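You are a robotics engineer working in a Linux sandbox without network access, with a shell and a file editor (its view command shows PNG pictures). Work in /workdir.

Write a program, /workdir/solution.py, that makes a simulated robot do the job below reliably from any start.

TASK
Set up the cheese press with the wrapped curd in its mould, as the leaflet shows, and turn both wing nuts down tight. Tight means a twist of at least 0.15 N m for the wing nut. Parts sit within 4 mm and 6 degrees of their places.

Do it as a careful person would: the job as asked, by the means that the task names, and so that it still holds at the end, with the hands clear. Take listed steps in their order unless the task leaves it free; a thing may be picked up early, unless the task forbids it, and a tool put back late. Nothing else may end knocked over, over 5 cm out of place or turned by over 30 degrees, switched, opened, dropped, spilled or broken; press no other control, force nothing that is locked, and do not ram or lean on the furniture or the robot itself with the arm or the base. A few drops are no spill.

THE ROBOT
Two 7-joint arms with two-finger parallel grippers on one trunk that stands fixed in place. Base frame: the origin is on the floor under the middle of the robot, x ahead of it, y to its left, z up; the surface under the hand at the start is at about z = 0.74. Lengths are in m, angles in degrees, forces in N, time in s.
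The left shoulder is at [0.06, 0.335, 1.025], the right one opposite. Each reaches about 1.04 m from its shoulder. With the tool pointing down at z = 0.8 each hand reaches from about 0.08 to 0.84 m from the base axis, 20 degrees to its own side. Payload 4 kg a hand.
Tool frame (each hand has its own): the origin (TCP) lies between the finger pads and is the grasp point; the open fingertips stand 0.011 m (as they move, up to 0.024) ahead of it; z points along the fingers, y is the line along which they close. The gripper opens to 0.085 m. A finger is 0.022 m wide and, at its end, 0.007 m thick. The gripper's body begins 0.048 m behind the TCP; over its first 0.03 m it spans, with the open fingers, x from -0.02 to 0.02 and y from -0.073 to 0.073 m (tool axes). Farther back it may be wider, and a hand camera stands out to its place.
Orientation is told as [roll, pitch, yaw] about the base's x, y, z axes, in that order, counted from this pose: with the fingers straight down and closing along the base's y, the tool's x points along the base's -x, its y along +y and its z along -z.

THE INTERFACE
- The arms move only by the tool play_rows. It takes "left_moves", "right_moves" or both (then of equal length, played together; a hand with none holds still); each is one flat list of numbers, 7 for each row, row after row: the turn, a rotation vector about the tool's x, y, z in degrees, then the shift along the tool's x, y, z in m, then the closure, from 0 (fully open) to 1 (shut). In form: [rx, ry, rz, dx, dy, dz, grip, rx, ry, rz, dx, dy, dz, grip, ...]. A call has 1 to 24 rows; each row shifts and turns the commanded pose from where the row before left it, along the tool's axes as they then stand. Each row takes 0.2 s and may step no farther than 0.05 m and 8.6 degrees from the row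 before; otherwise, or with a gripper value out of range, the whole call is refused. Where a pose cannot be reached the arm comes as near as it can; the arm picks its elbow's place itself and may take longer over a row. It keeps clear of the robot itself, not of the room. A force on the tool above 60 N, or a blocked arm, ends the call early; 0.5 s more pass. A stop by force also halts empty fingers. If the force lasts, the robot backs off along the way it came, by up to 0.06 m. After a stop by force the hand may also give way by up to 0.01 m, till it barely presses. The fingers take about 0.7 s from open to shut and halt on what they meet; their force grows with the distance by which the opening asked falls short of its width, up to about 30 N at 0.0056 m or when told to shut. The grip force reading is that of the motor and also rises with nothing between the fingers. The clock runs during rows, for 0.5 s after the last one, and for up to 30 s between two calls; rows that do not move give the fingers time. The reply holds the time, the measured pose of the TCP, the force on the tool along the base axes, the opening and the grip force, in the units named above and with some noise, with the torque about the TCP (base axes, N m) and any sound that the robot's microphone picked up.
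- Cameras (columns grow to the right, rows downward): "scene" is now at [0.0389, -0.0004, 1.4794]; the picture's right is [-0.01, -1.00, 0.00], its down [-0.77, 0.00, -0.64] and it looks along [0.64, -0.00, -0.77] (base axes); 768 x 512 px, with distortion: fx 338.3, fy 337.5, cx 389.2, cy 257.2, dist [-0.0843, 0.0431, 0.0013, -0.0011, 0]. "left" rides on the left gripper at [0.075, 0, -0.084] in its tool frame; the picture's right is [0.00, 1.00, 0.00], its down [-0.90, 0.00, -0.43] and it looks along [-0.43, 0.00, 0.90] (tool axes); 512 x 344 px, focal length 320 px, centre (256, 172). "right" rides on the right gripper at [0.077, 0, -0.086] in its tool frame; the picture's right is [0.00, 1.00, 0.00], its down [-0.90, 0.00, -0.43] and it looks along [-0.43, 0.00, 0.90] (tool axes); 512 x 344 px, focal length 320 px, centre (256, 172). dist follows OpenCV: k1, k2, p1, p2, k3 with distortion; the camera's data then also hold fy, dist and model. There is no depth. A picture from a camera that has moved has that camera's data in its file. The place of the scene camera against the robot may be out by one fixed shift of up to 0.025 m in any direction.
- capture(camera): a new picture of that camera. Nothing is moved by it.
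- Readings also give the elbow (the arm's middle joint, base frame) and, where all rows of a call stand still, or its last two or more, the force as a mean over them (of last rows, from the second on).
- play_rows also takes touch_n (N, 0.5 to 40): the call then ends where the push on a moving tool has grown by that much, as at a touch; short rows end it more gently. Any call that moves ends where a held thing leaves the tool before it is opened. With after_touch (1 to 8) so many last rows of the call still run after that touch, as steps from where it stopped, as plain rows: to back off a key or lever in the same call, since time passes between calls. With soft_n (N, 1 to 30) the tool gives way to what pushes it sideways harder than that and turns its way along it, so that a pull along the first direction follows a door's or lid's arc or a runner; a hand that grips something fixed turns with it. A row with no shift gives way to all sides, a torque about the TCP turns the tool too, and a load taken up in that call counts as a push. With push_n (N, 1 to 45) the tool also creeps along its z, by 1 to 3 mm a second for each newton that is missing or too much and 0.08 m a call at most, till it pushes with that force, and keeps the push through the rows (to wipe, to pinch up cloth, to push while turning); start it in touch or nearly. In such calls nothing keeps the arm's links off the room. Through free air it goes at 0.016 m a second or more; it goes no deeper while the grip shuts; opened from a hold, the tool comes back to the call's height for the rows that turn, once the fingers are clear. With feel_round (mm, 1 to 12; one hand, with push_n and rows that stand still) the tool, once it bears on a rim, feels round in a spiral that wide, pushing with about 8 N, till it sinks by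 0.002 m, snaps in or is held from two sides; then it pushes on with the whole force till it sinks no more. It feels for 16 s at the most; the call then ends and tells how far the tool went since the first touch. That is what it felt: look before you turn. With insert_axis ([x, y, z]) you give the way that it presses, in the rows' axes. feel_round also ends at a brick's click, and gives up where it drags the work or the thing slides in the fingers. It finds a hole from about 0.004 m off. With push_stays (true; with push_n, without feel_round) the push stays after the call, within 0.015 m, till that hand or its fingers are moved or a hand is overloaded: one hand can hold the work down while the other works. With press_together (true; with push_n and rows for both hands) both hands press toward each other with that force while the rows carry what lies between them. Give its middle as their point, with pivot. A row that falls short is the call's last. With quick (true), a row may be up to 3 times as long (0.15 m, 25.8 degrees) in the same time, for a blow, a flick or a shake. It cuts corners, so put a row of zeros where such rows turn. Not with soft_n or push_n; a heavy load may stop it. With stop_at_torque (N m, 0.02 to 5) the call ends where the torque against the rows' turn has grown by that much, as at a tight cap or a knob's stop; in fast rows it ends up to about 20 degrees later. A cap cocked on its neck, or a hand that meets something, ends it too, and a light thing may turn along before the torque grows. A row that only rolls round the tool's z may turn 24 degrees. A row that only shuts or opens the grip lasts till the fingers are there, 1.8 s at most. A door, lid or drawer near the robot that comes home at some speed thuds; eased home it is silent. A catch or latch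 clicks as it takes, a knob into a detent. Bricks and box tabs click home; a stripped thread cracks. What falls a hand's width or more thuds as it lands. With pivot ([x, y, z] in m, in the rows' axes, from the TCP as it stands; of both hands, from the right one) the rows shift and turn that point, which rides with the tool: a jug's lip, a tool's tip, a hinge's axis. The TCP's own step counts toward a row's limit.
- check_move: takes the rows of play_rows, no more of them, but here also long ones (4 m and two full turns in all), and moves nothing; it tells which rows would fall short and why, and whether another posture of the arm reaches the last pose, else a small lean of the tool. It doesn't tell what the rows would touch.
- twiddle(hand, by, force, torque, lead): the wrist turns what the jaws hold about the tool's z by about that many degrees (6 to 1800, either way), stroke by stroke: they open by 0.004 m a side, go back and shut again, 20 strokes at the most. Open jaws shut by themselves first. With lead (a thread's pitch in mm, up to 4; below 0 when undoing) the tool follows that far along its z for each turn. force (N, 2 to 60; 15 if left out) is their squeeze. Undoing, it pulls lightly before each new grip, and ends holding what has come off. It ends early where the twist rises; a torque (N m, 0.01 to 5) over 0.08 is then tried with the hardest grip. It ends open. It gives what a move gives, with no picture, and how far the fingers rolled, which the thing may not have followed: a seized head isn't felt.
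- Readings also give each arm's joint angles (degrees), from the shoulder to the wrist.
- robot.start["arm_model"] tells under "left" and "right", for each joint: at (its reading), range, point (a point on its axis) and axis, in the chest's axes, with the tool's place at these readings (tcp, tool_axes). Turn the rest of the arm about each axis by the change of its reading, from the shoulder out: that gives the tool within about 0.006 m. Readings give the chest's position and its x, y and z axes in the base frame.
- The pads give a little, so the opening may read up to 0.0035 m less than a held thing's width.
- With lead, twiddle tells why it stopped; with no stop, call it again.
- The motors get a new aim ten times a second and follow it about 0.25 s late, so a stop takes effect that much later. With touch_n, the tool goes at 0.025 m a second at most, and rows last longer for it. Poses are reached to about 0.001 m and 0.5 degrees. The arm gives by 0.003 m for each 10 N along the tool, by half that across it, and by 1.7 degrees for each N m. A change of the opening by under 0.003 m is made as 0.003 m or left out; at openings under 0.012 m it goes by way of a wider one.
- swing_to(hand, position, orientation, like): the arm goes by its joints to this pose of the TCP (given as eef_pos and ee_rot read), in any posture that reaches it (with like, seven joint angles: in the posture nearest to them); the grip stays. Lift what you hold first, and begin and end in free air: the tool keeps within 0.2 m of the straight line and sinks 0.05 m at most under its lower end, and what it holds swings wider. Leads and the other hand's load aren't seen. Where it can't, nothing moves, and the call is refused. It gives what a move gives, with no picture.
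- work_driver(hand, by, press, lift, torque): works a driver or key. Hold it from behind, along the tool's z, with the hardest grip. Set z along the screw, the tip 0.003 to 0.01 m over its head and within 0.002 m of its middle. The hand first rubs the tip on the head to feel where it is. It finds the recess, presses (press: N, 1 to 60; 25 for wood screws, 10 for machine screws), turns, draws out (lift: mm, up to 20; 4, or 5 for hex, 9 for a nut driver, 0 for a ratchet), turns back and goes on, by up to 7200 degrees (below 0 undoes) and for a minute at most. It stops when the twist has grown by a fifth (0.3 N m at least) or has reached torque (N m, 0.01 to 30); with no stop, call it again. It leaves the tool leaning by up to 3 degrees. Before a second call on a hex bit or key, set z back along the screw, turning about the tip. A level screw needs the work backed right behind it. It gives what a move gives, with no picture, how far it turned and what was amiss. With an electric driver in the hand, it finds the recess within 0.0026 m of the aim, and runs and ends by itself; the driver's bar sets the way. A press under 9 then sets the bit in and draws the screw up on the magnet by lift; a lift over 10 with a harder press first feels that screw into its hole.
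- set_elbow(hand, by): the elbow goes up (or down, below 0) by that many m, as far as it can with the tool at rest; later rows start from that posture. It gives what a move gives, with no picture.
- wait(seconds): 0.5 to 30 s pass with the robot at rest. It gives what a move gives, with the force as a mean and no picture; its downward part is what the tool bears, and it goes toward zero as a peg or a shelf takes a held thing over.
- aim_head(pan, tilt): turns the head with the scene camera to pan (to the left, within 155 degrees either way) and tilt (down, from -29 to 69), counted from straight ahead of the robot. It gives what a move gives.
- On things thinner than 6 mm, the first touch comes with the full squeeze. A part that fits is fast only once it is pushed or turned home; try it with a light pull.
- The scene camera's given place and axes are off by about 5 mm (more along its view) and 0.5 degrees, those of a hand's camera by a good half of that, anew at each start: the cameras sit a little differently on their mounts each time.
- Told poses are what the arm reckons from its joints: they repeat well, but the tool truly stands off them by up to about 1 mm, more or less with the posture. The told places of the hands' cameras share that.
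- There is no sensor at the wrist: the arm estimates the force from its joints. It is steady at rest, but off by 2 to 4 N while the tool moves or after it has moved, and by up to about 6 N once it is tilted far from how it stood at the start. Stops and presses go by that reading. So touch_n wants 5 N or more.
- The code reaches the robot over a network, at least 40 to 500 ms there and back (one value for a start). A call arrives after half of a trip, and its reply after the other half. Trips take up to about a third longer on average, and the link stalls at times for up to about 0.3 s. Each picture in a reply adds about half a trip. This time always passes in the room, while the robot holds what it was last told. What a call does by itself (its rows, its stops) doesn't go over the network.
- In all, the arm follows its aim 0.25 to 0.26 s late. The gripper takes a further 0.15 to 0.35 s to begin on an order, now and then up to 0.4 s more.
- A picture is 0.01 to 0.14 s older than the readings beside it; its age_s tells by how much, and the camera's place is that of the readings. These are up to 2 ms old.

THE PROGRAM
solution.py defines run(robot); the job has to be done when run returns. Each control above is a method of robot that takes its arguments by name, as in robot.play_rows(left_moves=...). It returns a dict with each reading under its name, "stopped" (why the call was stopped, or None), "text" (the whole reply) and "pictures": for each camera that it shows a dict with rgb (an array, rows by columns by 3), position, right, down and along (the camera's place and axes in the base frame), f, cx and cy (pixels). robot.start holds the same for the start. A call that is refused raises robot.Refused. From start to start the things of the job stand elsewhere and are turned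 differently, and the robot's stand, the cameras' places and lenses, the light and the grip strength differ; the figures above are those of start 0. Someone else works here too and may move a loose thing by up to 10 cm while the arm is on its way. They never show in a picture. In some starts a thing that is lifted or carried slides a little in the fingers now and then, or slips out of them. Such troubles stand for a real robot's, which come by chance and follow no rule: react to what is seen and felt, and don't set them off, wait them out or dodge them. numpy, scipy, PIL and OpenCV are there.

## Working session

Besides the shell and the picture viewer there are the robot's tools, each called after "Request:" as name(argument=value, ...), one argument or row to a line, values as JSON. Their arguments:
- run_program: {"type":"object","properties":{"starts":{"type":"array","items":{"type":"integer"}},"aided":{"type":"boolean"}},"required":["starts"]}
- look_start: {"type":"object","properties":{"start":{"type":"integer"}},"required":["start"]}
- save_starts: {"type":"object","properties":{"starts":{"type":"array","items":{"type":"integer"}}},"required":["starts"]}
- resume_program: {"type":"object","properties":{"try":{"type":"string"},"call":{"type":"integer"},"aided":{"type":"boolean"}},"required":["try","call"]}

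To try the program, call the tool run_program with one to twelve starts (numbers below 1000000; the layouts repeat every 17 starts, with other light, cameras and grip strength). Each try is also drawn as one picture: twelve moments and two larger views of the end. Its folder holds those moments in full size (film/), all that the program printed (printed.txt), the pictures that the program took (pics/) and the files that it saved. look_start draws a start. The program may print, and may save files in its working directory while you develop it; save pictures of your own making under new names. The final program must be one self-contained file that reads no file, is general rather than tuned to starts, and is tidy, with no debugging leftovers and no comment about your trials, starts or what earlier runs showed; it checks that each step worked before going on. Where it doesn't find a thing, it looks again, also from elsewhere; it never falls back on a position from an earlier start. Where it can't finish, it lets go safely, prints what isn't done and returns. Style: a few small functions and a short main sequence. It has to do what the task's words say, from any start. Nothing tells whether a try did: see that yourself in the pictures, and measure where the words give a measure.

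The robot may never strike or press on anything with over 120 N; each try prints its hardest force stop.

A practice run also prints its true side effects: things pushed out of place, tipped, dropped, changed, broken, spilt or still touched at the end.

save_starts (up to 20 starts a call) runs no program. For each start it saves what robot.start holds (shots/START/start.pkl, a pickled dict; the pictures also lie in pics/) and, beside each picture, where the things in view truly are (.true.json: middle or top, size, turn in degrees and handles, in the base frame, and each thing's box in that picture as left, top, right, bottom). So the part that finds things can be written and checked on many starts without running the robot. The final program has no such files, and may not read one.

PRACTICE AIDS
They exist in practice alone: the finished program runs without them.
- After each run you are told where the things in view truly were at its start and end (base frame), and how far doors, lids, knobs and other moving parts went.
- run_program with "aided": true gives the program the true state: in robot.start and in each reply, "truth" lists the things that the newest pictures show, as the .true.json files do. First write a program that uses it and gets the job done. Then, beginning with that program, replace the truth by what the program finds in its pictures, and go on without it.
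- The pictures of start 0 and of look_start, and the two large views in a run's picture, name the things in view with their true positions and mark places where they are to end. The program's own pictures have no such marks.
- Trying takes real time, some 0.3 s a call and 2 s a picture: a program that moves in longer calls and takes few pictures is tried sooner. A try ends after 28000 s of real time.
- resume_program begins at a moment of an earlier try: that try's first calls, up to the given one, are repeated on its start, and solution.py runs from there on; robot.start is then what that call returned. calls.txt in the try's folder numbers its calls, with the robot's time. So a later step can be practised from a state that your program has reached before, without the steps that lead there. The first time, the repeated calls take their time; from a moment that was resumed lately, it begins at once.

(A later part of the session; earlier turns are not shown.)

Request:
run_program(
  starts=[70,71,73,76,77,78,79,80,81,82,83,84],
  aided=true,
)

```text
start 70: the program ran to its end; ended at 1898 s after 1235 calls; force stops 0; side effects: none; picture: runs/026_start70/film.png
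truly, at the start (base frame, m): cheese press base middle [0.7, -0.001, 0.831], turned 96.0 degrees; drip dish middle [0.691, 0.235, 0.758], turned -35.0 degrees; cheese mould middle [0.712, -0.192, 0.782], turned 142.0 degrees; wrapped curd middle [0.654, -0.277, 0.769], turned -110.0 degrees; wooden follower middle [0.545, 0.323, 0.766], turned 73.0 degrees; push block middle [0.536, 0.155, 0.766], turned -16.0 degrees; pressing bar middle [0.525, 0.001, 0.768], turned -93.0 degrees; wing nut middle [0.423, -0.046, 0.749], turned 107.0 degrees; wing nut middle [0.496, -0.279, 0.758], turned 92.0 degrees; cheese press parts board middle [0.61, -0.003, 0.749], turned -93.0 degrees
truly, at the end (base frame, m): cheese press base middle [0.354, 0.149, 0.822], turned 80.0 degrees; drip dish middle [0.355, 0.15, 0.775], turned -151.0 degrees; cheese mould middle [0.355, 0.15, 0.803], turned 12.0 degrees; wooden follower middle [0.356, 0.149, 0.836], turned 49.0 degrees; push block middle [0.356, 0.149, 0.847], turned 18.0 degrees; pressing bar middle [0.355, 0.148, 0.873], turned -100.0 degrees; wing nut middle [0.341, 0.072, 0.893], turned 125.0 degrees; wing nut middle [0.368, 0.226, 0.894], turned 99.0 degrees; teal t-shirt middle [0.608, -0.539, 0.775], its own corners (two of the hem, then the upper outer ends) [[0.633, -0.599, 0.741], [0.586, -0.549, 0.741], [0.619, -0.433, 0.741], [0.648, -0.515, 0.741]], the middle of its top edge [0.63, -0.523, 0.817], 17% lying open
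[1235] The press is set up and both nuts are tight.

start 71: the program ran to its end; ended at 2166 s after 1225 calls; force stops 0; side effects: none; picture: runs/026_start71/film.png
truly, at the start (base frame, m): cheese press base middle [0.63, 0.004, 0.831], turned -90.0 degrees; drip dish middle [0.702, 0.243, 0.758], turned 104.0 degrees; cheese mould middle [0.698, -0.174, 0.782], turned -170.0 degrees; wrapped curd middle [0.671, -0.301, 0.769], turned 43.0 degrees; wooden follower middle [0.504, 0.324, 0.766], turned 69.0 degrees; push block middle [0.492, 0.158, 0.766], turned -14.0 degrees; pressing bar middle [0.515, 0.003, 0.768], turned -90.0 degrees; wing nut middle [0.452, -0.103, 0.751], turned 74.0 degrees; wing nut middle [0.562, -0.27, 0.758], turned -80.0 degrees; teal t-shirt middle [0.608, -0.539, 0.775], its own corners (two of the hem, then the upper outer ends) [[0.633, -0.599, 0.741], [0.586, -0.549, 0.741], [0.619, -0.433, 0.741], [0.648, -0.515, 0.741]], the middle of its top edge [0.63, -0.523, 0.817], 17% lying open; cheese press parts board middle [0.6, 0.004, 0.749], turned -90.0 degrees
truly, at the end (base frame, m): cheese press base middle [0.312, 0.023, 0.822], turned 99.0 degrees; drip dish middle [0.313, 0.023, 0.775], turned -8.0 degrees; cheese mould middle [0.314, 0.023, 0.803], turned -82.0 degrees; wooden follower middle [0.313, 0.023, 0.836], turned 157.0 degrees; push block middle [0.313, 0.024, 0.847], turned -36.0 degrees; pressing bar middle [0.312, 0.023, 0.873], turned -81.0 degrees; wing nut middle [0.323, -0.054, 0.894], turned -124.0 degrees; wing nut middle [0.3, 0.1, 0.893], turned -164.0 degrees; teal t-shirt middle [0.608, -0.539, 0.775], its own corners (two of the hem, then the upper outer ends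) [[0.633, -0.599, 0.741], [0.586, -0.549, 0.741], [0.619, -0.433, 0.741], [0.648, -0.515, 0.741]], the middle of its top edge [0.63, -0.523, 0.817], 17% lying open
[1225] The press is set up and both nuts are tight.

start 73: the program ran to its end; ended at 1983 s after 1364 calls; force stops 0; side effects: none; picture: runs/026_start73/film.png
truly, at the start (base frame, m): cheese press base middle [0.634, -0.074, 0.831], turned -91.0 degrees; drip dish middle [0.704, 0.194, 0.758], turned -22.0 degrees; cheese mould middle [0.693, -0.287, 0.782], turned 161.0 degrees; wrapped curd middle [0.596, -0.272, 0.769], turned -106.0 degrees; wooden follower middle [0.527, 0.173, 0.769], turned -71.0 degrees; push block middle [0.485, 0.075, 0.766], turned 25.0 degrees; pressing bar middle [0.519, -0.073, 0.768], turned -91.0 degrees; wing nut middle [0.486, -0.234, 0.758], turned 39.0 degrees; wing nut middle [0.463, -0.324, 0.749], turned 116.0 degrees; cheese press parts board middle [0.604, -0.074, 0.749], turned -91.0 degrees
truly, at the end (base frame, m): cheese press base middle [0.353, 0.029, 0.822], turned -99.0 degrees; drip dish middle [0.353, 0.03, 0.775], turned 165.0 degrees; cheese mould middle [0.353, 0.03, 0.803], turned 167.0 degrees; wooden follower middle [0.354, 0.029, 0.836], turned 99.0 degrees; push block middle [0.354, 0.029, 0.847], turned 23.0 degrees; pressing bar middle [0.353, 0.028, 0.873], turned -100.0 degrees; wing nut middle [0.34, -0.048, 0.893], turned -25.0 degrees; wing nut middle [0.365, 0.106, 0.894], turned -26.0 degrees; teal t-shirt middle [0.608, -0.639, 0.775], its own corners (two of the hem, then the upper outer ends) [[0.633, -0.699, 0.741], [0.586, -0.649, 0.741], [0.619, -0.533, 0.741], [0.648, -0.615, 0.741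]], the middle of its top edge [0.63, -0.623, 0.817], 17% lying open; cheese press parts board middle [0.605, -0.074, 0.749], turned -90.0 degrees
[1364] The press is set up and both nuts are tight.

start 76: the program ran to its end; ended at 1755 s after 1341 calls; force stops 0; side effects: none; picture: runs/026_start76/film.png
truly, at the start (base frame, m): cheese press base middle [0.652, 0.063, 0.831], turned 83.0 degrees; drip dish middle [0.636, 0.278, 0.758], turned -168.0 degrees; cheese mould middle [0.735, -0.164, 0.782], turned -72.0 degrees; wrapped curd middle [0.492, -0.243, 0.769], turned -179.0 degrees; wooden follower middle [0.48, 0.313, 0.769], turned -155.0 degrees; push block middle [0.506, 0.221, 0.766], turned -26.0 degrees; pressing bar middle [0.512, 0.007, 0.768], turned -86.0 degrees; wing nut middle [0.463, -0.086, 0.75], turned -58.0 degrees; wing nut middle [0.731, -0.267, 0.758], turned -145.0 degrees; cheese press parts board middle [0.597, 0.014, 0.749], turned -86.0 degrees
truly, at the end (base frame, m): cheese press base middle [0.317, 0.068, 0.822], turned -87.0 degrees; drip dish middle [0.317, 0.069, 0.775], turned -179.0 degrees; cheese mould middle [0.317, 0.068, 0.803], turned -84.0 degrees; wooden follower middle [0.316, 0.068, 0.836], turned -121.0 degrees; push block middle [0.316, 0.068, 0.847], turned 127.0 degrees; pressing bar middle [0.317, 0.069, 0.873], turned -88.0 degrees; wing nut middle [0.321, -0.01, 0.894], turned 118.0 degrees; wing nut middle [0.312, 0.146, 0.893], turned -33.0 degrees; teal t-shirt middle [0.608, -0.539, 0.775], its own corners (two of the hem, then the upper outer ends) [[0.633, -0.599, 0.741], [0.586, -0.549, 0.741], [0.619, -0.433, 0.741], [0.648, -0.515, 0.741]], the middle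 of its top edge [0.63, -0.523, 0.817], 17% lying open
[1341] The press is set up and both nuts are tight.

start 77: the program ran to its end; ended at 658 s after 477 calls; force stops 0; side effects: none; picture: runs/026_start77/film.png
truly, at the start (base frame, m): cheese press base middle [0.635, -0.04, 0.831], turned -90.0 degrees; drip dish middle [0.65, 0.245, 0.758], turned 127.0 degrees; cheese mould middle [0.653, -0.202, 0.782], turned -176.0 degrees; wrapped curd middle [0.677, -0.344, 0.769], turned -25.0 degrees; wooden follower middle [0.529, 0.12, 0.769], turned 169.0 degrees; push block middle [0.466, 0.257, 0.764], turned -6.0 degrees; pressing bar middle [0.52, -0.04, 0.768], turned -90.0 degrees; wing nut middle [0.456, -0.072, 0.749], turned 174.0 degrees; wing nut middle [0.583, -0.248, 0.758], turned 169.0 degrees; cheese press parts board middle [0.605, -0.04, 0.749], turned -90.0 degrees; teal t-shirt middle [0.608, -0.589, 0.775], its own corners (two of the hem, then the upper outer ends) [[0.633, -0.649, 0.741], [0.586, -0.599, 0.741], [0.619, -0.483, 0.741], [0.648, -0.565, 0.741]], the middle of its top edge [0.63, -0.573, 0.817], 17% lying open
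truly, at the end (base frame, m): cheese press base middle [0.635, -0.04, 0.831], turned -90.0 degrees; drip dish middle [0.65, 0.245, 0.758], turned 127.0 degrees; cheese mould middle [0.653, -0.202, 0.782], turned -176.0 degrees; wrapped curd middle [0.677, -0.344, 0.769], turned -25.0 degrees; wooden follower middle [0.529, 0.12, 0.769], turned 169.0 degrees; push block middle [0.466, 0.257, 0.764], turned -6.0 degrees; pressing bar middle [0.52, -0.04, 0.768], turned -90.0 degrees; wing nut middle [0.456, -0.072, 0.749], turned 174.0 degrees; wing nut middle [0.583, -0.248, 0.758], turned 169.0 degrees; teal t-shirt middle [0.608, -0.589, 0.775], its own corners (two of the hem, then the upper outer ends) [[0.633, -0.649, 0.741], [0.586, -0.599, 0.741], [0.619, -0.483, 0.741], [0.648, -0.565, 0.741]], the middle of its top edge [0.63, -0.573, 0.817], 17% lying open
[67] Mishap: the parts board was not found
[126] Mishap: the parts board was not found
[182] Mishap: the parts board was not found
[238] Mishap: the parts board was not found
[295] Mishap: the parts board was not found
[362] Mishap: the parts board was not found
[419] Mishap: the parts board was not found
[477] Mishap: the parts board was not found
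[477] Not done: the dish is not in its place; the mould is not in its place; the curd is not in its place; the follower is not in its place; the block is no

start 78: the program ran to its end; ended at 1924 s after 1377 calls; force stops 0; side effects: none; picture: runs/026_start78/film.png
truly, at the start (base frame, m): cheese press base middle [0.633, 0.022, 0.831], turned 88.0 degrees; drip dish middle [0.674, 0.232, 0.758], turned 14.0 degrees; cheese mould middle [0.747, -0.18, 0.78], turned 160.0 degrees; wrapped curd middle [0.586, -0.201, 0.769], turned -134.0 degrees; wooden follower middle [0.518, 0.274, 0.769], turned -118.0 degrees; push block middle [0.509, 0.152, 0.766], turned 5.0 degrees; pressing bar middle [0.521, 0.006, 0.768], turned -91.0 degrees; wing nut middle [0.453, -0.074, 0.749], turned 35.0 degrees; wing nut middle [0.481, -0.281, 0.758], turned 122.0 degrees; cheese press parts board middle [0.606, 0.006, 0.749], turned -91.0 degrees; teal t-shirt middle [0.608, -0.539, 0.775], its own corners (two of the hem, then the upper outer ends) [[0.633, -0.599, 0.741], [0.586, -0.549, 0.741], [0.619, -0.433, 0.741], [0.648, -0.515, 0.741]], the middle of its top edge [0.63, -0.523, 0.817], 17% lying open
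truly, at the end (base frame, m): cheese press base middle [0.342, 0.108, 0.822], turned -95.0 degrees; drip dish middle [0.343, 0.109, 0.775], turned -95.0 degrees; cheese mould middle [0.344, 0.109, 0.803], turned -9.0 degrees; wooden follower middle [0.344, 0.108, 0.836], turned -122.0 degrees; push block middle [0.343, 0.108, 0.847], turned -46.0 degrees; pressing bar middle [0.342, 0.108, 0.873], turned -95.0 degrees; wing nut middle [0.349, 0.186, 0.893], turned -170.0 degrees; wing nut middle [0.336, 0.031, 0.894], turned 97.0 degrees; teal t-shirt middle [0.608, -0.539, 0.775], its own corners (two of the hem, then the upper outer ends) [[0.633, -0.599, 0.741], [0.586, -0.549, 0.741], [0.619, -0.433, 0.741], [0.648, -0.515, 0.741]], the middle of its top edge [0.63, -0.523, 0.817], 17% lying open
[1377] The press is set up and both nuts are tight.

start 79: the program ran to its end; ended at 1757 s after 1230 calls; force stops 0; side effects: none; picture: runs/026_start79/film.png
truly, at the start (base frame, m): cheese press base middle [0.685, -0.04, 0.831], turned -90.0 degrees; drip dish middle [0.731, 0.231, 0.758], turned -46.0 degrees; cheese mould middle [0.798, -0.22, 0.78], turned 43.0 degrees; wrapped curd middle [0.533, -0.308, 0.769], turned -166.0 degrees; wooden follower middle [0.557, 0.246, 0.769], turned 9.0 degrees; push block middle [0.54, 0.13, 0.766], turned -111.0 degrees; pressing bar middle [0.57, -0.04, 0.768], turned -90.0 degrees; wing nut middle [0.532, -0.206, 0.758], turned 170.0 degrees; wing nut middle [0.641, -0.193, 0.758], turned -113.0 degrees; cheese press parts board middle [0.655, -0.04, 0.749], turned -90.0 degrees
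truly, at the end (base frame, m): cheese press base middle [0.383, 0.039, 0.822], turned 83.0 degrees; drip dish middle [0.383, 0.039, 0.775], turned 125.0 degrees; cheese mould middle [0.383, 0.04, 0.803], turned -129.0 degrees; wooden follower middle [0.383, 0.039, 0.836], turned 1.0 degrees; push block middle [0.384, 0.039, 0.847], turned 106.0 degrees; pressing bar middle [0.382, 0.039, 0.873], turned -98.0 degrees; wing nut middle [0.393, 0.116, 0.893], turned 134.0 degrees; wing nut middle [0.373, -0.038, 0.894], turned -7.0 degrees; teal t-shirt middle [0.658, -0.589, 0.775], its own corners (two of the hem, then the upper outer ends) [[0.683, -0.649, 0.741], [0.636, -0.599, 0.741], [0.669, -0.483, 0.741], [0.698, -0.565, 0.741]], the middle of its top edge [0.68, -0.573, 0.817], 17% lying open
[1230] The press is set up and both nuts are tight.

start 80: the program ran to its end; ended at 2054 s after 1466 calls; force stops 0; side effects: none; picture: runs/026_start80/film.png
truly, at the start (base frame, m): cheese press base middle [0.683, 0.055, 0.831], turned 98.0 degrees; drip dish middle [0.662, 0.278, 0.758], turned -99.0 degrees; cheese mould middle [0.694, -0.183, 0.782], turned -96.0 degrees; wrapped curd middle [0.636, -0.35, 0.766], turned -82.0 degrees; wooden follower middle [0.472, 0.235, 0.766], turned -53.0 degrees; push block middle [0.533, 0.114, 0.766], turned 32.0 degrees; pressing bar middle [0.525, -0.025, 0.768], turned -91.0 degrees; wing nut middle [0.424, -0.182, 0.749], turned -135.0 degrees; wing nut middle [0.531, -0.318, 0.758], turned -56.0 degrees; cheese press parts board middle [0.61, -0.026, 0.749], turned -91.0 degrees
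truly, at the end (base frame, m): cheese press base middle [0.342, 0.036, 0.822], turned -85.0 degrees; drip dish middle [0.341, 0.035, 0.775], turned 89.0 degrees; cheese mould middle [0.341, 0.034, 0.803], turned -1.0 degrees; wooden follower middle [0.342, 0.035, 0.836], turned -45.0 degrees; push block middle [0.342, 0.034, 0.847], turned -113.0 degrees; pressing bar middle [0.342, 0.037, 0.873], turned -85.0 degrees; wing nut middle [0.335, 0.113, 0.893], turned -79.0 degrees; wing nut middle [0.349, -0.042, 0.894], turned 156.0 degrees; teal t-shirt middle [0.609, -0.589, 0.775], its own corners (two of the hem, then the upper outer ends) [[0.633, -0.649, 0.741], [0.586, -0.598, 0.741], [0.62, -0.483, 0.741], [0.648, -0.564, 0.741]], the middle of its top edge [0.63, -0.573, 0.817], 17% lying open
[200] Mishap: the dish is no longer where it was
[1466] The press is set up and both nuts are tight.

start 81: the program ran to its end; ended at 1974 s after 1199 calls; force stops 0; side effects: none; picture: runs/026_start81/film.png
truly, at the start (base frame, m): cheese press base middle [0.699, 0.114, 0.831], turned -91.0 degrees; drip dish middle [0.708, 0.435, 0.757], turned 118.0 degrees; cheese mould middle [0.742, -0.052, 0.782], turned 31.0 degrees; wrapped curd middle [0.631, -0.204, 0.767], turned 166.0 degrees; wooden follower middle [0.566, 0.373, 0.769], turned -14.0 degrees; push block middle [0.552, 0.282, 0.766], turned -69.0 degrees; pressing bar middle [0.584, 0.115, 0.768], turned -91.0 degrees; wing nut middle [0.497, -0.057, 0.749], turned 109.0 degrees; wing nut middle [0.57, -0.154, 0.758], turned -73.0 degrees; cheese press parts board middle [0.669, 0.114, 0.749], turned -91.0 degrees
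truly, at the end (base frame, m): cheese press base middle [0.386, 0.119, 0.822], turned 92.0 degrees; drip dish middle [0.387, 0.119, 0.775], turned 0.0 degrees; cheese mould middle [0.386, 0.119, 0.803], turned 93.0 degrees; wooden follower middle [0.386, 0.119, 0.836], turned -11.0 degrees; push block middle [0.386, 0.119, 0.847], turned 52.0 degrees; pressing bar middle [0.385, 0.119, 0.873], turned -88.0 degrees; wing nut middle [0.384, 0.197, 0.893], turned -29.0 degrees; wing nut middle [0.389, 0.041, 0.894], turned 164.0 degrees; teal t-shirt middle [0.659, -0.439, 0.775], its own corners (two of the hem, then the upper outer ends) [[0.683, -0.499, 0.741], [0.636, -0.448, 0.741], [0.67, -0.333, 0.741], [0.698, -0.414, 0.741]], the middle of its top edge [0.68, -0.423, 0.817], 17% lying open; cheese press parts board middle [0.669, 0.114, 0.749], turned -91.0 degrees
[1199] The press is set up and both nuts are tight.

start 82: the program ran to its end; ended at 2120 s after 1486 calls; force stops 0; side effects: none; picture: runs/026_start82/film.png
truly, at the start (base frame, m): cheese press base middle [0.715, -0.031, 0.831], turned -168.0 degrees; drip dish middle [0.733, 0.262, 0.758], turned 144.0 degrees; cheese mould middle [0.728, -0.188, 0.782], turned 86.0 degrees; wrapped curd middle [0.643, -0.272, 0.769], turned -178.0 degrees; wooden follower middle [0.585, 0.278, 0.767], turned 152.0 degrees; push block middle [0.514, 0.127, 0.763], turned 106.0 degrees; pressing bar middle [0.57, -0.04, 0.768], turned -90.0 degrees; wing nut middle [0.492, -0.144, 0.749], turned 106.0 degrees; wing nut middle [0.755, -0.286, 0.758], turned 4.0 degrees
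truly, at the end (base frame, m): cheese press base middle [0.391, 0.02, 0.822], turned -99.0 degrees; drip dish middle [0.391, 0.021, 0.775], turned 32.0 degrees; cheese mould middle [0.391, 0.021, 0.803], turned -148.0 degrees; wooden follower middle [0.392, 0.022, 0.836], turned -85.0 degrees; push block middle [0.392, 0.022, 0.847], turned 68.0 degrees; pressing bar middle [0.391, 0.019, 0.873], turned -100.0 degrees; wing nut middle [0.403, 0.097, 0.895], turned -168.0 degrees; wing nut middle [0.379, -0.057, 0.892], turned 174.0 degrees; teal t-shirt middle [0.658, -0.589, 0.775], its own corners (two of the hem, then the upper outer ends) [[0.683, -0.649, 0.741], [0.636, -0.599, 0.741], [0.669, -0.483, 0.741], [0.698, -0.565, 0.741]], the middle of its top edge [0.68, -0.573, 0.817], 17% lying open
[704] Mishap: the nut has slipped
[1486] The press is set up and both nuts are tight.

start 83: the program ran to its end; ended at 3085 s after 2353 calls; force stops 0; side effects: none; picture: runs/026_start83/film.png
truly, at the start (base frame, m): cheese press base middle [0.723, -0.053, 0.831], turned -81.0 degrees; drip dish middle [0.727, 0.21, 0.758], turned -24.0 degrees; cheese mould middle [0.777, -0.242, 0.782], turned 92.0 degrees; wrapped curd middle [0.617, -0.336, 0.769], turned -145.0 degrees; wooden follower middle [0.523, 0.214, 0.766], turned -142.0 degrees; push block middle [0.607, 0.19, 0.766], turned -47.0 degrees; pressing bar middle [0.577, -0.033, 0.768], turned -91.0 degrees; wing nut middle [0.554, -0.191, 0.758], turned 81.0 degrees; wing nut middle [0.516, -0.304, 0.749], turned 10.0 degrees; teal t-shirt middle [0.658, -0.589, 0.775], its own corners (two of the hem, then the upper outer ends) [[0.683, -0.649, 0.741], [0.636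, -0.599, 0.741], [0.669, -0.483, 0.741], [0.698, -0.565, 0.741]], the middle of its top edge [0.68, -0.573, 0.817], 17% lying open; cheese press parts board middle [0.662, -0.034, 0.749], turned -91.0 degrees
truly, at the end (base frame, m): cheese press base middle [0.399, 0.029, 0.822], turned -97.0 degrees; drip dish middle [0.399, 0.03, 0.775], turned 32.0 degrees; cheese mould middle [0.4, 0.029, 0.803], turned 158.0 degrees; wooden follower middle [0.399, 0.029, 0.836], turned -60.0 degrees; push block middle [0.399, 0.028, 0.847], turned 98.0 degrees; pressing bar middle [0.4, 0.029, 0.873], turned -97.0 degrees; wing nut middle [0.39, -0.048, 0.893], turned 83.0 degrees; wing nut middle [0.408, 0.107, 0.894], turned -102.0 degrees; teal t-shirt middle [0.658, -0.589, 0.775], its own corners (two of the hem, then the upper outer ends) [[0.683, -0.649, 0.741], [0.636, -0.599, 0.741], [0.669, -0.483, 0.741], [0.698, -0.565, 0.741]], the middle of its top edge [0.68, -0.573, 0.817], 17% lying open
[764] Mishap: the nut does not go into its place
[907] Mishap: the nut is no longer where it was
[1095] Mishap: the nut does not go into its place
[1244] Mishap: stopped in row 5 (right hand): the held thing left the tool; the commanded pose is now the measured one
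[1456] Mishap: the nut has slipped
[1789] Mishap: the nut does not go into its place
[2353] The press is set up and both nuts are tight.

start 84: the program ran to its end; ended at 1769 s after 1221 calls; force stops 0; side effects: none; picture: runs/026_start84/film.png
truly, at the start (base frame, m): cheese press base middle [0.685, 0.01, 0.831], turned -90.0 degrees; drip dish middle [0.704, 0.287, 0.758], turned 5.0 degrees; cheese mould middle [0.805, -0.204, 0.778], turned 80.0 degrees; wrapped curd middle [0.678, -0.242, 0.769], turned -76.0 degrees; wooden follower middle [0.597, 0.3, 0.769], turned -177.0 degrees; push block middle [0.55, 0.19, 0.766], turned 22.0 degrees; pressing bar middle [0.57, 0.01, 0.768], turned -90.0 degrees; wing nut middle [0.627, -0.177, 0.758], turned 102.0 degrees; wing nut middle [0.755, -0.275, 0.758], turned -37.0 degrees; cheese press parts board middle [0.655, 0.01, 0.749], turned -90.0 degrees; teal t-shirt middle [0.658, -0.539, 0.775], its own corners (two of the hem, then the upper outer ends) [[0.683, -0.599, 0.741], [0.636, -0.549, 0.741], [0.669, -0.433, 0.741], [0.698, -0.515, 0.741]], the middle of its top edge [0.68, -0.523, 0.817], 17% lying open
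truly, at the end (base frame, m): cheese press base middle [0.41, 0.031, 0.822], turned -82.0 degrees; drip dish middle [0.409, 0.032, 0.775], turned 74.0 degrees; cheese mould middle [0.409, 0.031, 0.803], turned 89.0 degrees; wooden follower middle [0.41, 0.032, 0.836], turned 86.0 degrees; push block middle [0.41, 0.031, 0.847], turned 165.0 degrees; pressing bar middle [0.41, 0.031, 0.873], turned -82.0 degrees; wing nut middle [0.398, 0.108, 0.894], turned -2.0 degrees; wing nut middle [0.421, -0.047, 0.893], turned 87.0 degrees; teal t-shirt middle [0.658, -0.539, 0.775], its own corners (two of the hem, then the upper outer ends) [[0.683, -0.599, 0.741], [0.636, -0.549, 0.741], [0.669, -0.433, 0.741], [0.698, -0.515, 0.741]], the middle of its top edge [0.68, -0.523, 0.817], 17% lying open
[1221] The press is set up and both nuts are tight.
```

```bash
cd /workdir; head -40 runs/026_start77/log.txt | cut -c1-260; grep -c UNFOLD runs/026_*/log.txt; grep -h "END elbow" runs/026_*/log.txt
```

```text
[0 0s p0] ===== look_round real 0 cpu 0
[37 37s p6]   fit 0.77 n0 v6  lens left [-0.4  4.7 -2.5] [ 0.15 -0.19 -0.51]
[65 62s p12]   fit 0.87 n0 v6  lens right [-2.1 -1.9  2. ] [0.15 0.03 0.17]
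[67 66s p12] search 0.35 n0 55s board [0. 0. 0.] tilt 0.0 yaw 0.0 ERR [-605.    40.  -739.5] foot -740.0 true tilt 0 yaw -90.0
[67 66s p12] PRINT Mishap: the parts board was not found
[93 119s p18]   fit 0.87 n0 v6  lens right [-2.1 -1.9  2. ] [0.16 0.05 0.15]
[122 146s p24]   fit 0.78 n0 v6  lens left [-0.4  4.8 -2.5] [ 0.21 -0.18 -0.52]
[126 151s p24] search 0.35 n0 53s board [0. 0. 0.] tilt 0.0 yaw 0.0 ERR [-605.    40.  -739.5] foot -740.0 true tilt 0 yaw -90.0
[126 151s p24] PRINT Mishap: the parts board was not found
[152 203s p30]   fit 0.78 n0 v6  lens left [-0.4  4.8 -2.5] [ 0.22 -0.17 -0.52]
[180 230s p36]   fit 0.87 n0 v6  lens right [-2.1 -1.9  2. ] [0.13 0.03 0.16]
[182 235s p36] search 0.35 n0 32s board [0. 0. 0.] tilt 0.0 yaw 0.0 ERR [-605.    40.  -739.5] foot -740.0 true tilt 0 yaw -90.0
[182 235s p36] PRINT Mishap: the parts board was not found
[206 284s p42]   fit 0.87 n0 v6  lens right [-2.2 -1.9  2. ] [0.14 0.07 0.16]
[234 310s p48]   fit 0.77 n0 v6  lens left [-0.4  4.8 -2.5] [ 0.22 -0.2  -0.5 ]
[238 315s p48] search 0.35 n0 43s board [0. 0. 0.] tilt 0.0 yaw 0.0 ERR [-605.    40.  -739.5] foot -740.0 true tilt 0 yaw -90.0
[238 315s p48] PRINT Mishap: the parts board was not found
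[264 367s p54]   fit 0.77 n0 v6  lens left [-0.4  4.8 -2.5] [ 0.22 -0.22 -0.49]
[293 393s p60]   fit 0.86 n0 v6  lens right [-2.2 -1.9  2. ] [0.16 0.07 0.16]
[295 397s p60] search 0.35 n0 45s board [0. 0. 0.] tilt 0.0 yaw 0.0 ERR [-605.    40.  -739.5] foot -740.0 true tilt 0 yaw -90.0
[295 397s p60] PRINT Mishap: the parts board was not found
[319 447s p66]   fit 0.87 n0 v6  lens right [-2.2 -1.9  2. ] [0.16 0.06 0.16]
[350 475s p72]   fit 0.77 n0 v6  lens left [-0.4  4.8 -2.5] [ 0.2  -0.23 -0.55]
[352 483s p72] UNFOLD left [-29.6, 25.7, -39.3, 76.7, 16.0, 83.1, 81.1]
[354 485s p72] ELBOW left [0.2118, 0.4241, 1.406] -> [0.2101, 0.404, 1.4111] wall 0.52 [-24.1, 23.8, -29.6, 76.9, 11.6, 82.2, 84.9] [0.5202, 0.3698, 1.0603]
[354 485s p72]     set_elbow left hand out of reach, approached as far as the arm can: row 1
[356 487s p72] ELBOW left [0.21, 0.398, 1.4122] -> [0.21, 0.398, 1.4122] wall 0.52 [-22.2, 23.4, -26.3, 77.9, 10.2, 81.0, 71.4] [0.5197, 0.37, 1.0546]
[356 487s p72]     set_elbow left hand out of reach, approached as far as the arm can: row 1
[358 489s p72] ELBOW left [0.211, 0.391, 1.4129] -> [0.2109, 0.3919, 1.4129] wall 0.52 [-20.2, 23.1, -22.9, 78.6, 8.7, 80.2, 57.4] [0.5196, 0.3698, 1.0506]
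[358 489s p72]     set_elbow left hand out of reach, approached as far as the arm can: row 1
[362 493s p72] search 0.35 n0 40s board [0. 0. 0.] tilt 0.0 yaw 0.0 ERR [-605.    40.  -739.5] foot -740.0 true tilt 0 yaw -90.0
[362 493s p72] PRINT Mishap: the parts board was not found
[389 545s p78]   fit 0.77 n0 v6  lens left [-0.4  4.8 -2.5] [ 0.19 -0.2  -0.49]
[417 570s p84]   fit 0.87 n0 v6  lens right [-2.2 -1.9  2. ] [0.14 0.07 0.16]
[419 574s p84] search 0.35 n0 48s board [0. 0. 0.] tilt 0.0 yaw 0.0 ERR [-605.    40.  -739.5] foot -740.0 true tilt 0 yaw -90.0
[419 574s p84] PRINT Mishap: the parts board was not found
[443 624s p90]   fit 0.87 n0 v6  lens right [-2.1 -1.9  2. ] [0.13 0.04 0.16]
[473 652s p96]   fit 0.78 n0 v6  lens left [-0.3  4.8 -2.5] [ 0.18 -0.23 -0.52]
[477 658s p96] search 0.35 n0 48s board [0. 0. 0.] tilt 0.0 yaw 0.0 ERR [-605.    40.  -739.5] foot -740.0 true tilt 0 yaw -90.0
[477 658s p96] PRINT Mishap: the parts board was not found
runs/026_start70/log.txt:0
runs/026_start71/log.txt:0
runs/026_start73/log.txt:0
runs/026_start76/log.txt:0
runs/026_start77/log.txt:1
runs/026_start78/log.txt:0
runs/026_start79/log.txt:0
runs/026_start80/log.txt:1
runs/026_start81/log.txt:1
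runs/026_start82/log.txt:1
runs/026_start83/log.txt:3
runs/026_start84/log.txt:1
[1235 1898s p187] END elbow 0.4679 real 2863 cpu 248
[1225 2166s p186] END elbow 0.4489 real 3318 cpu 301
[1364 1983s p204] END elbow 0.3732 real 3116 cpu 242
[1341 1754s p203] END elbow 0.4621 real 2763 cpu 223
[477 658s p96] END elbow 0.4241 real 1495 cpu 372
[1377 1924s p210] END elbow 0.458 real 3057 cpu 256
[1230 1757s p185] END elbow 0.4021 real 2916 cpu 252
[1466 2053s p239] END elbow 0.435 real 3326 cpu 252
[1199 1974s p181] END elbow 0.5111 real 3023 cpu 227
[1486 2120s p238] END elbow 0.4339 real 3334 cpu 305
[2353 3085s p380] END elbow 0.434 real 4283 cpu 512
[1221 1769s p186] END elbow 0.434 real 2935 cpu 227
```

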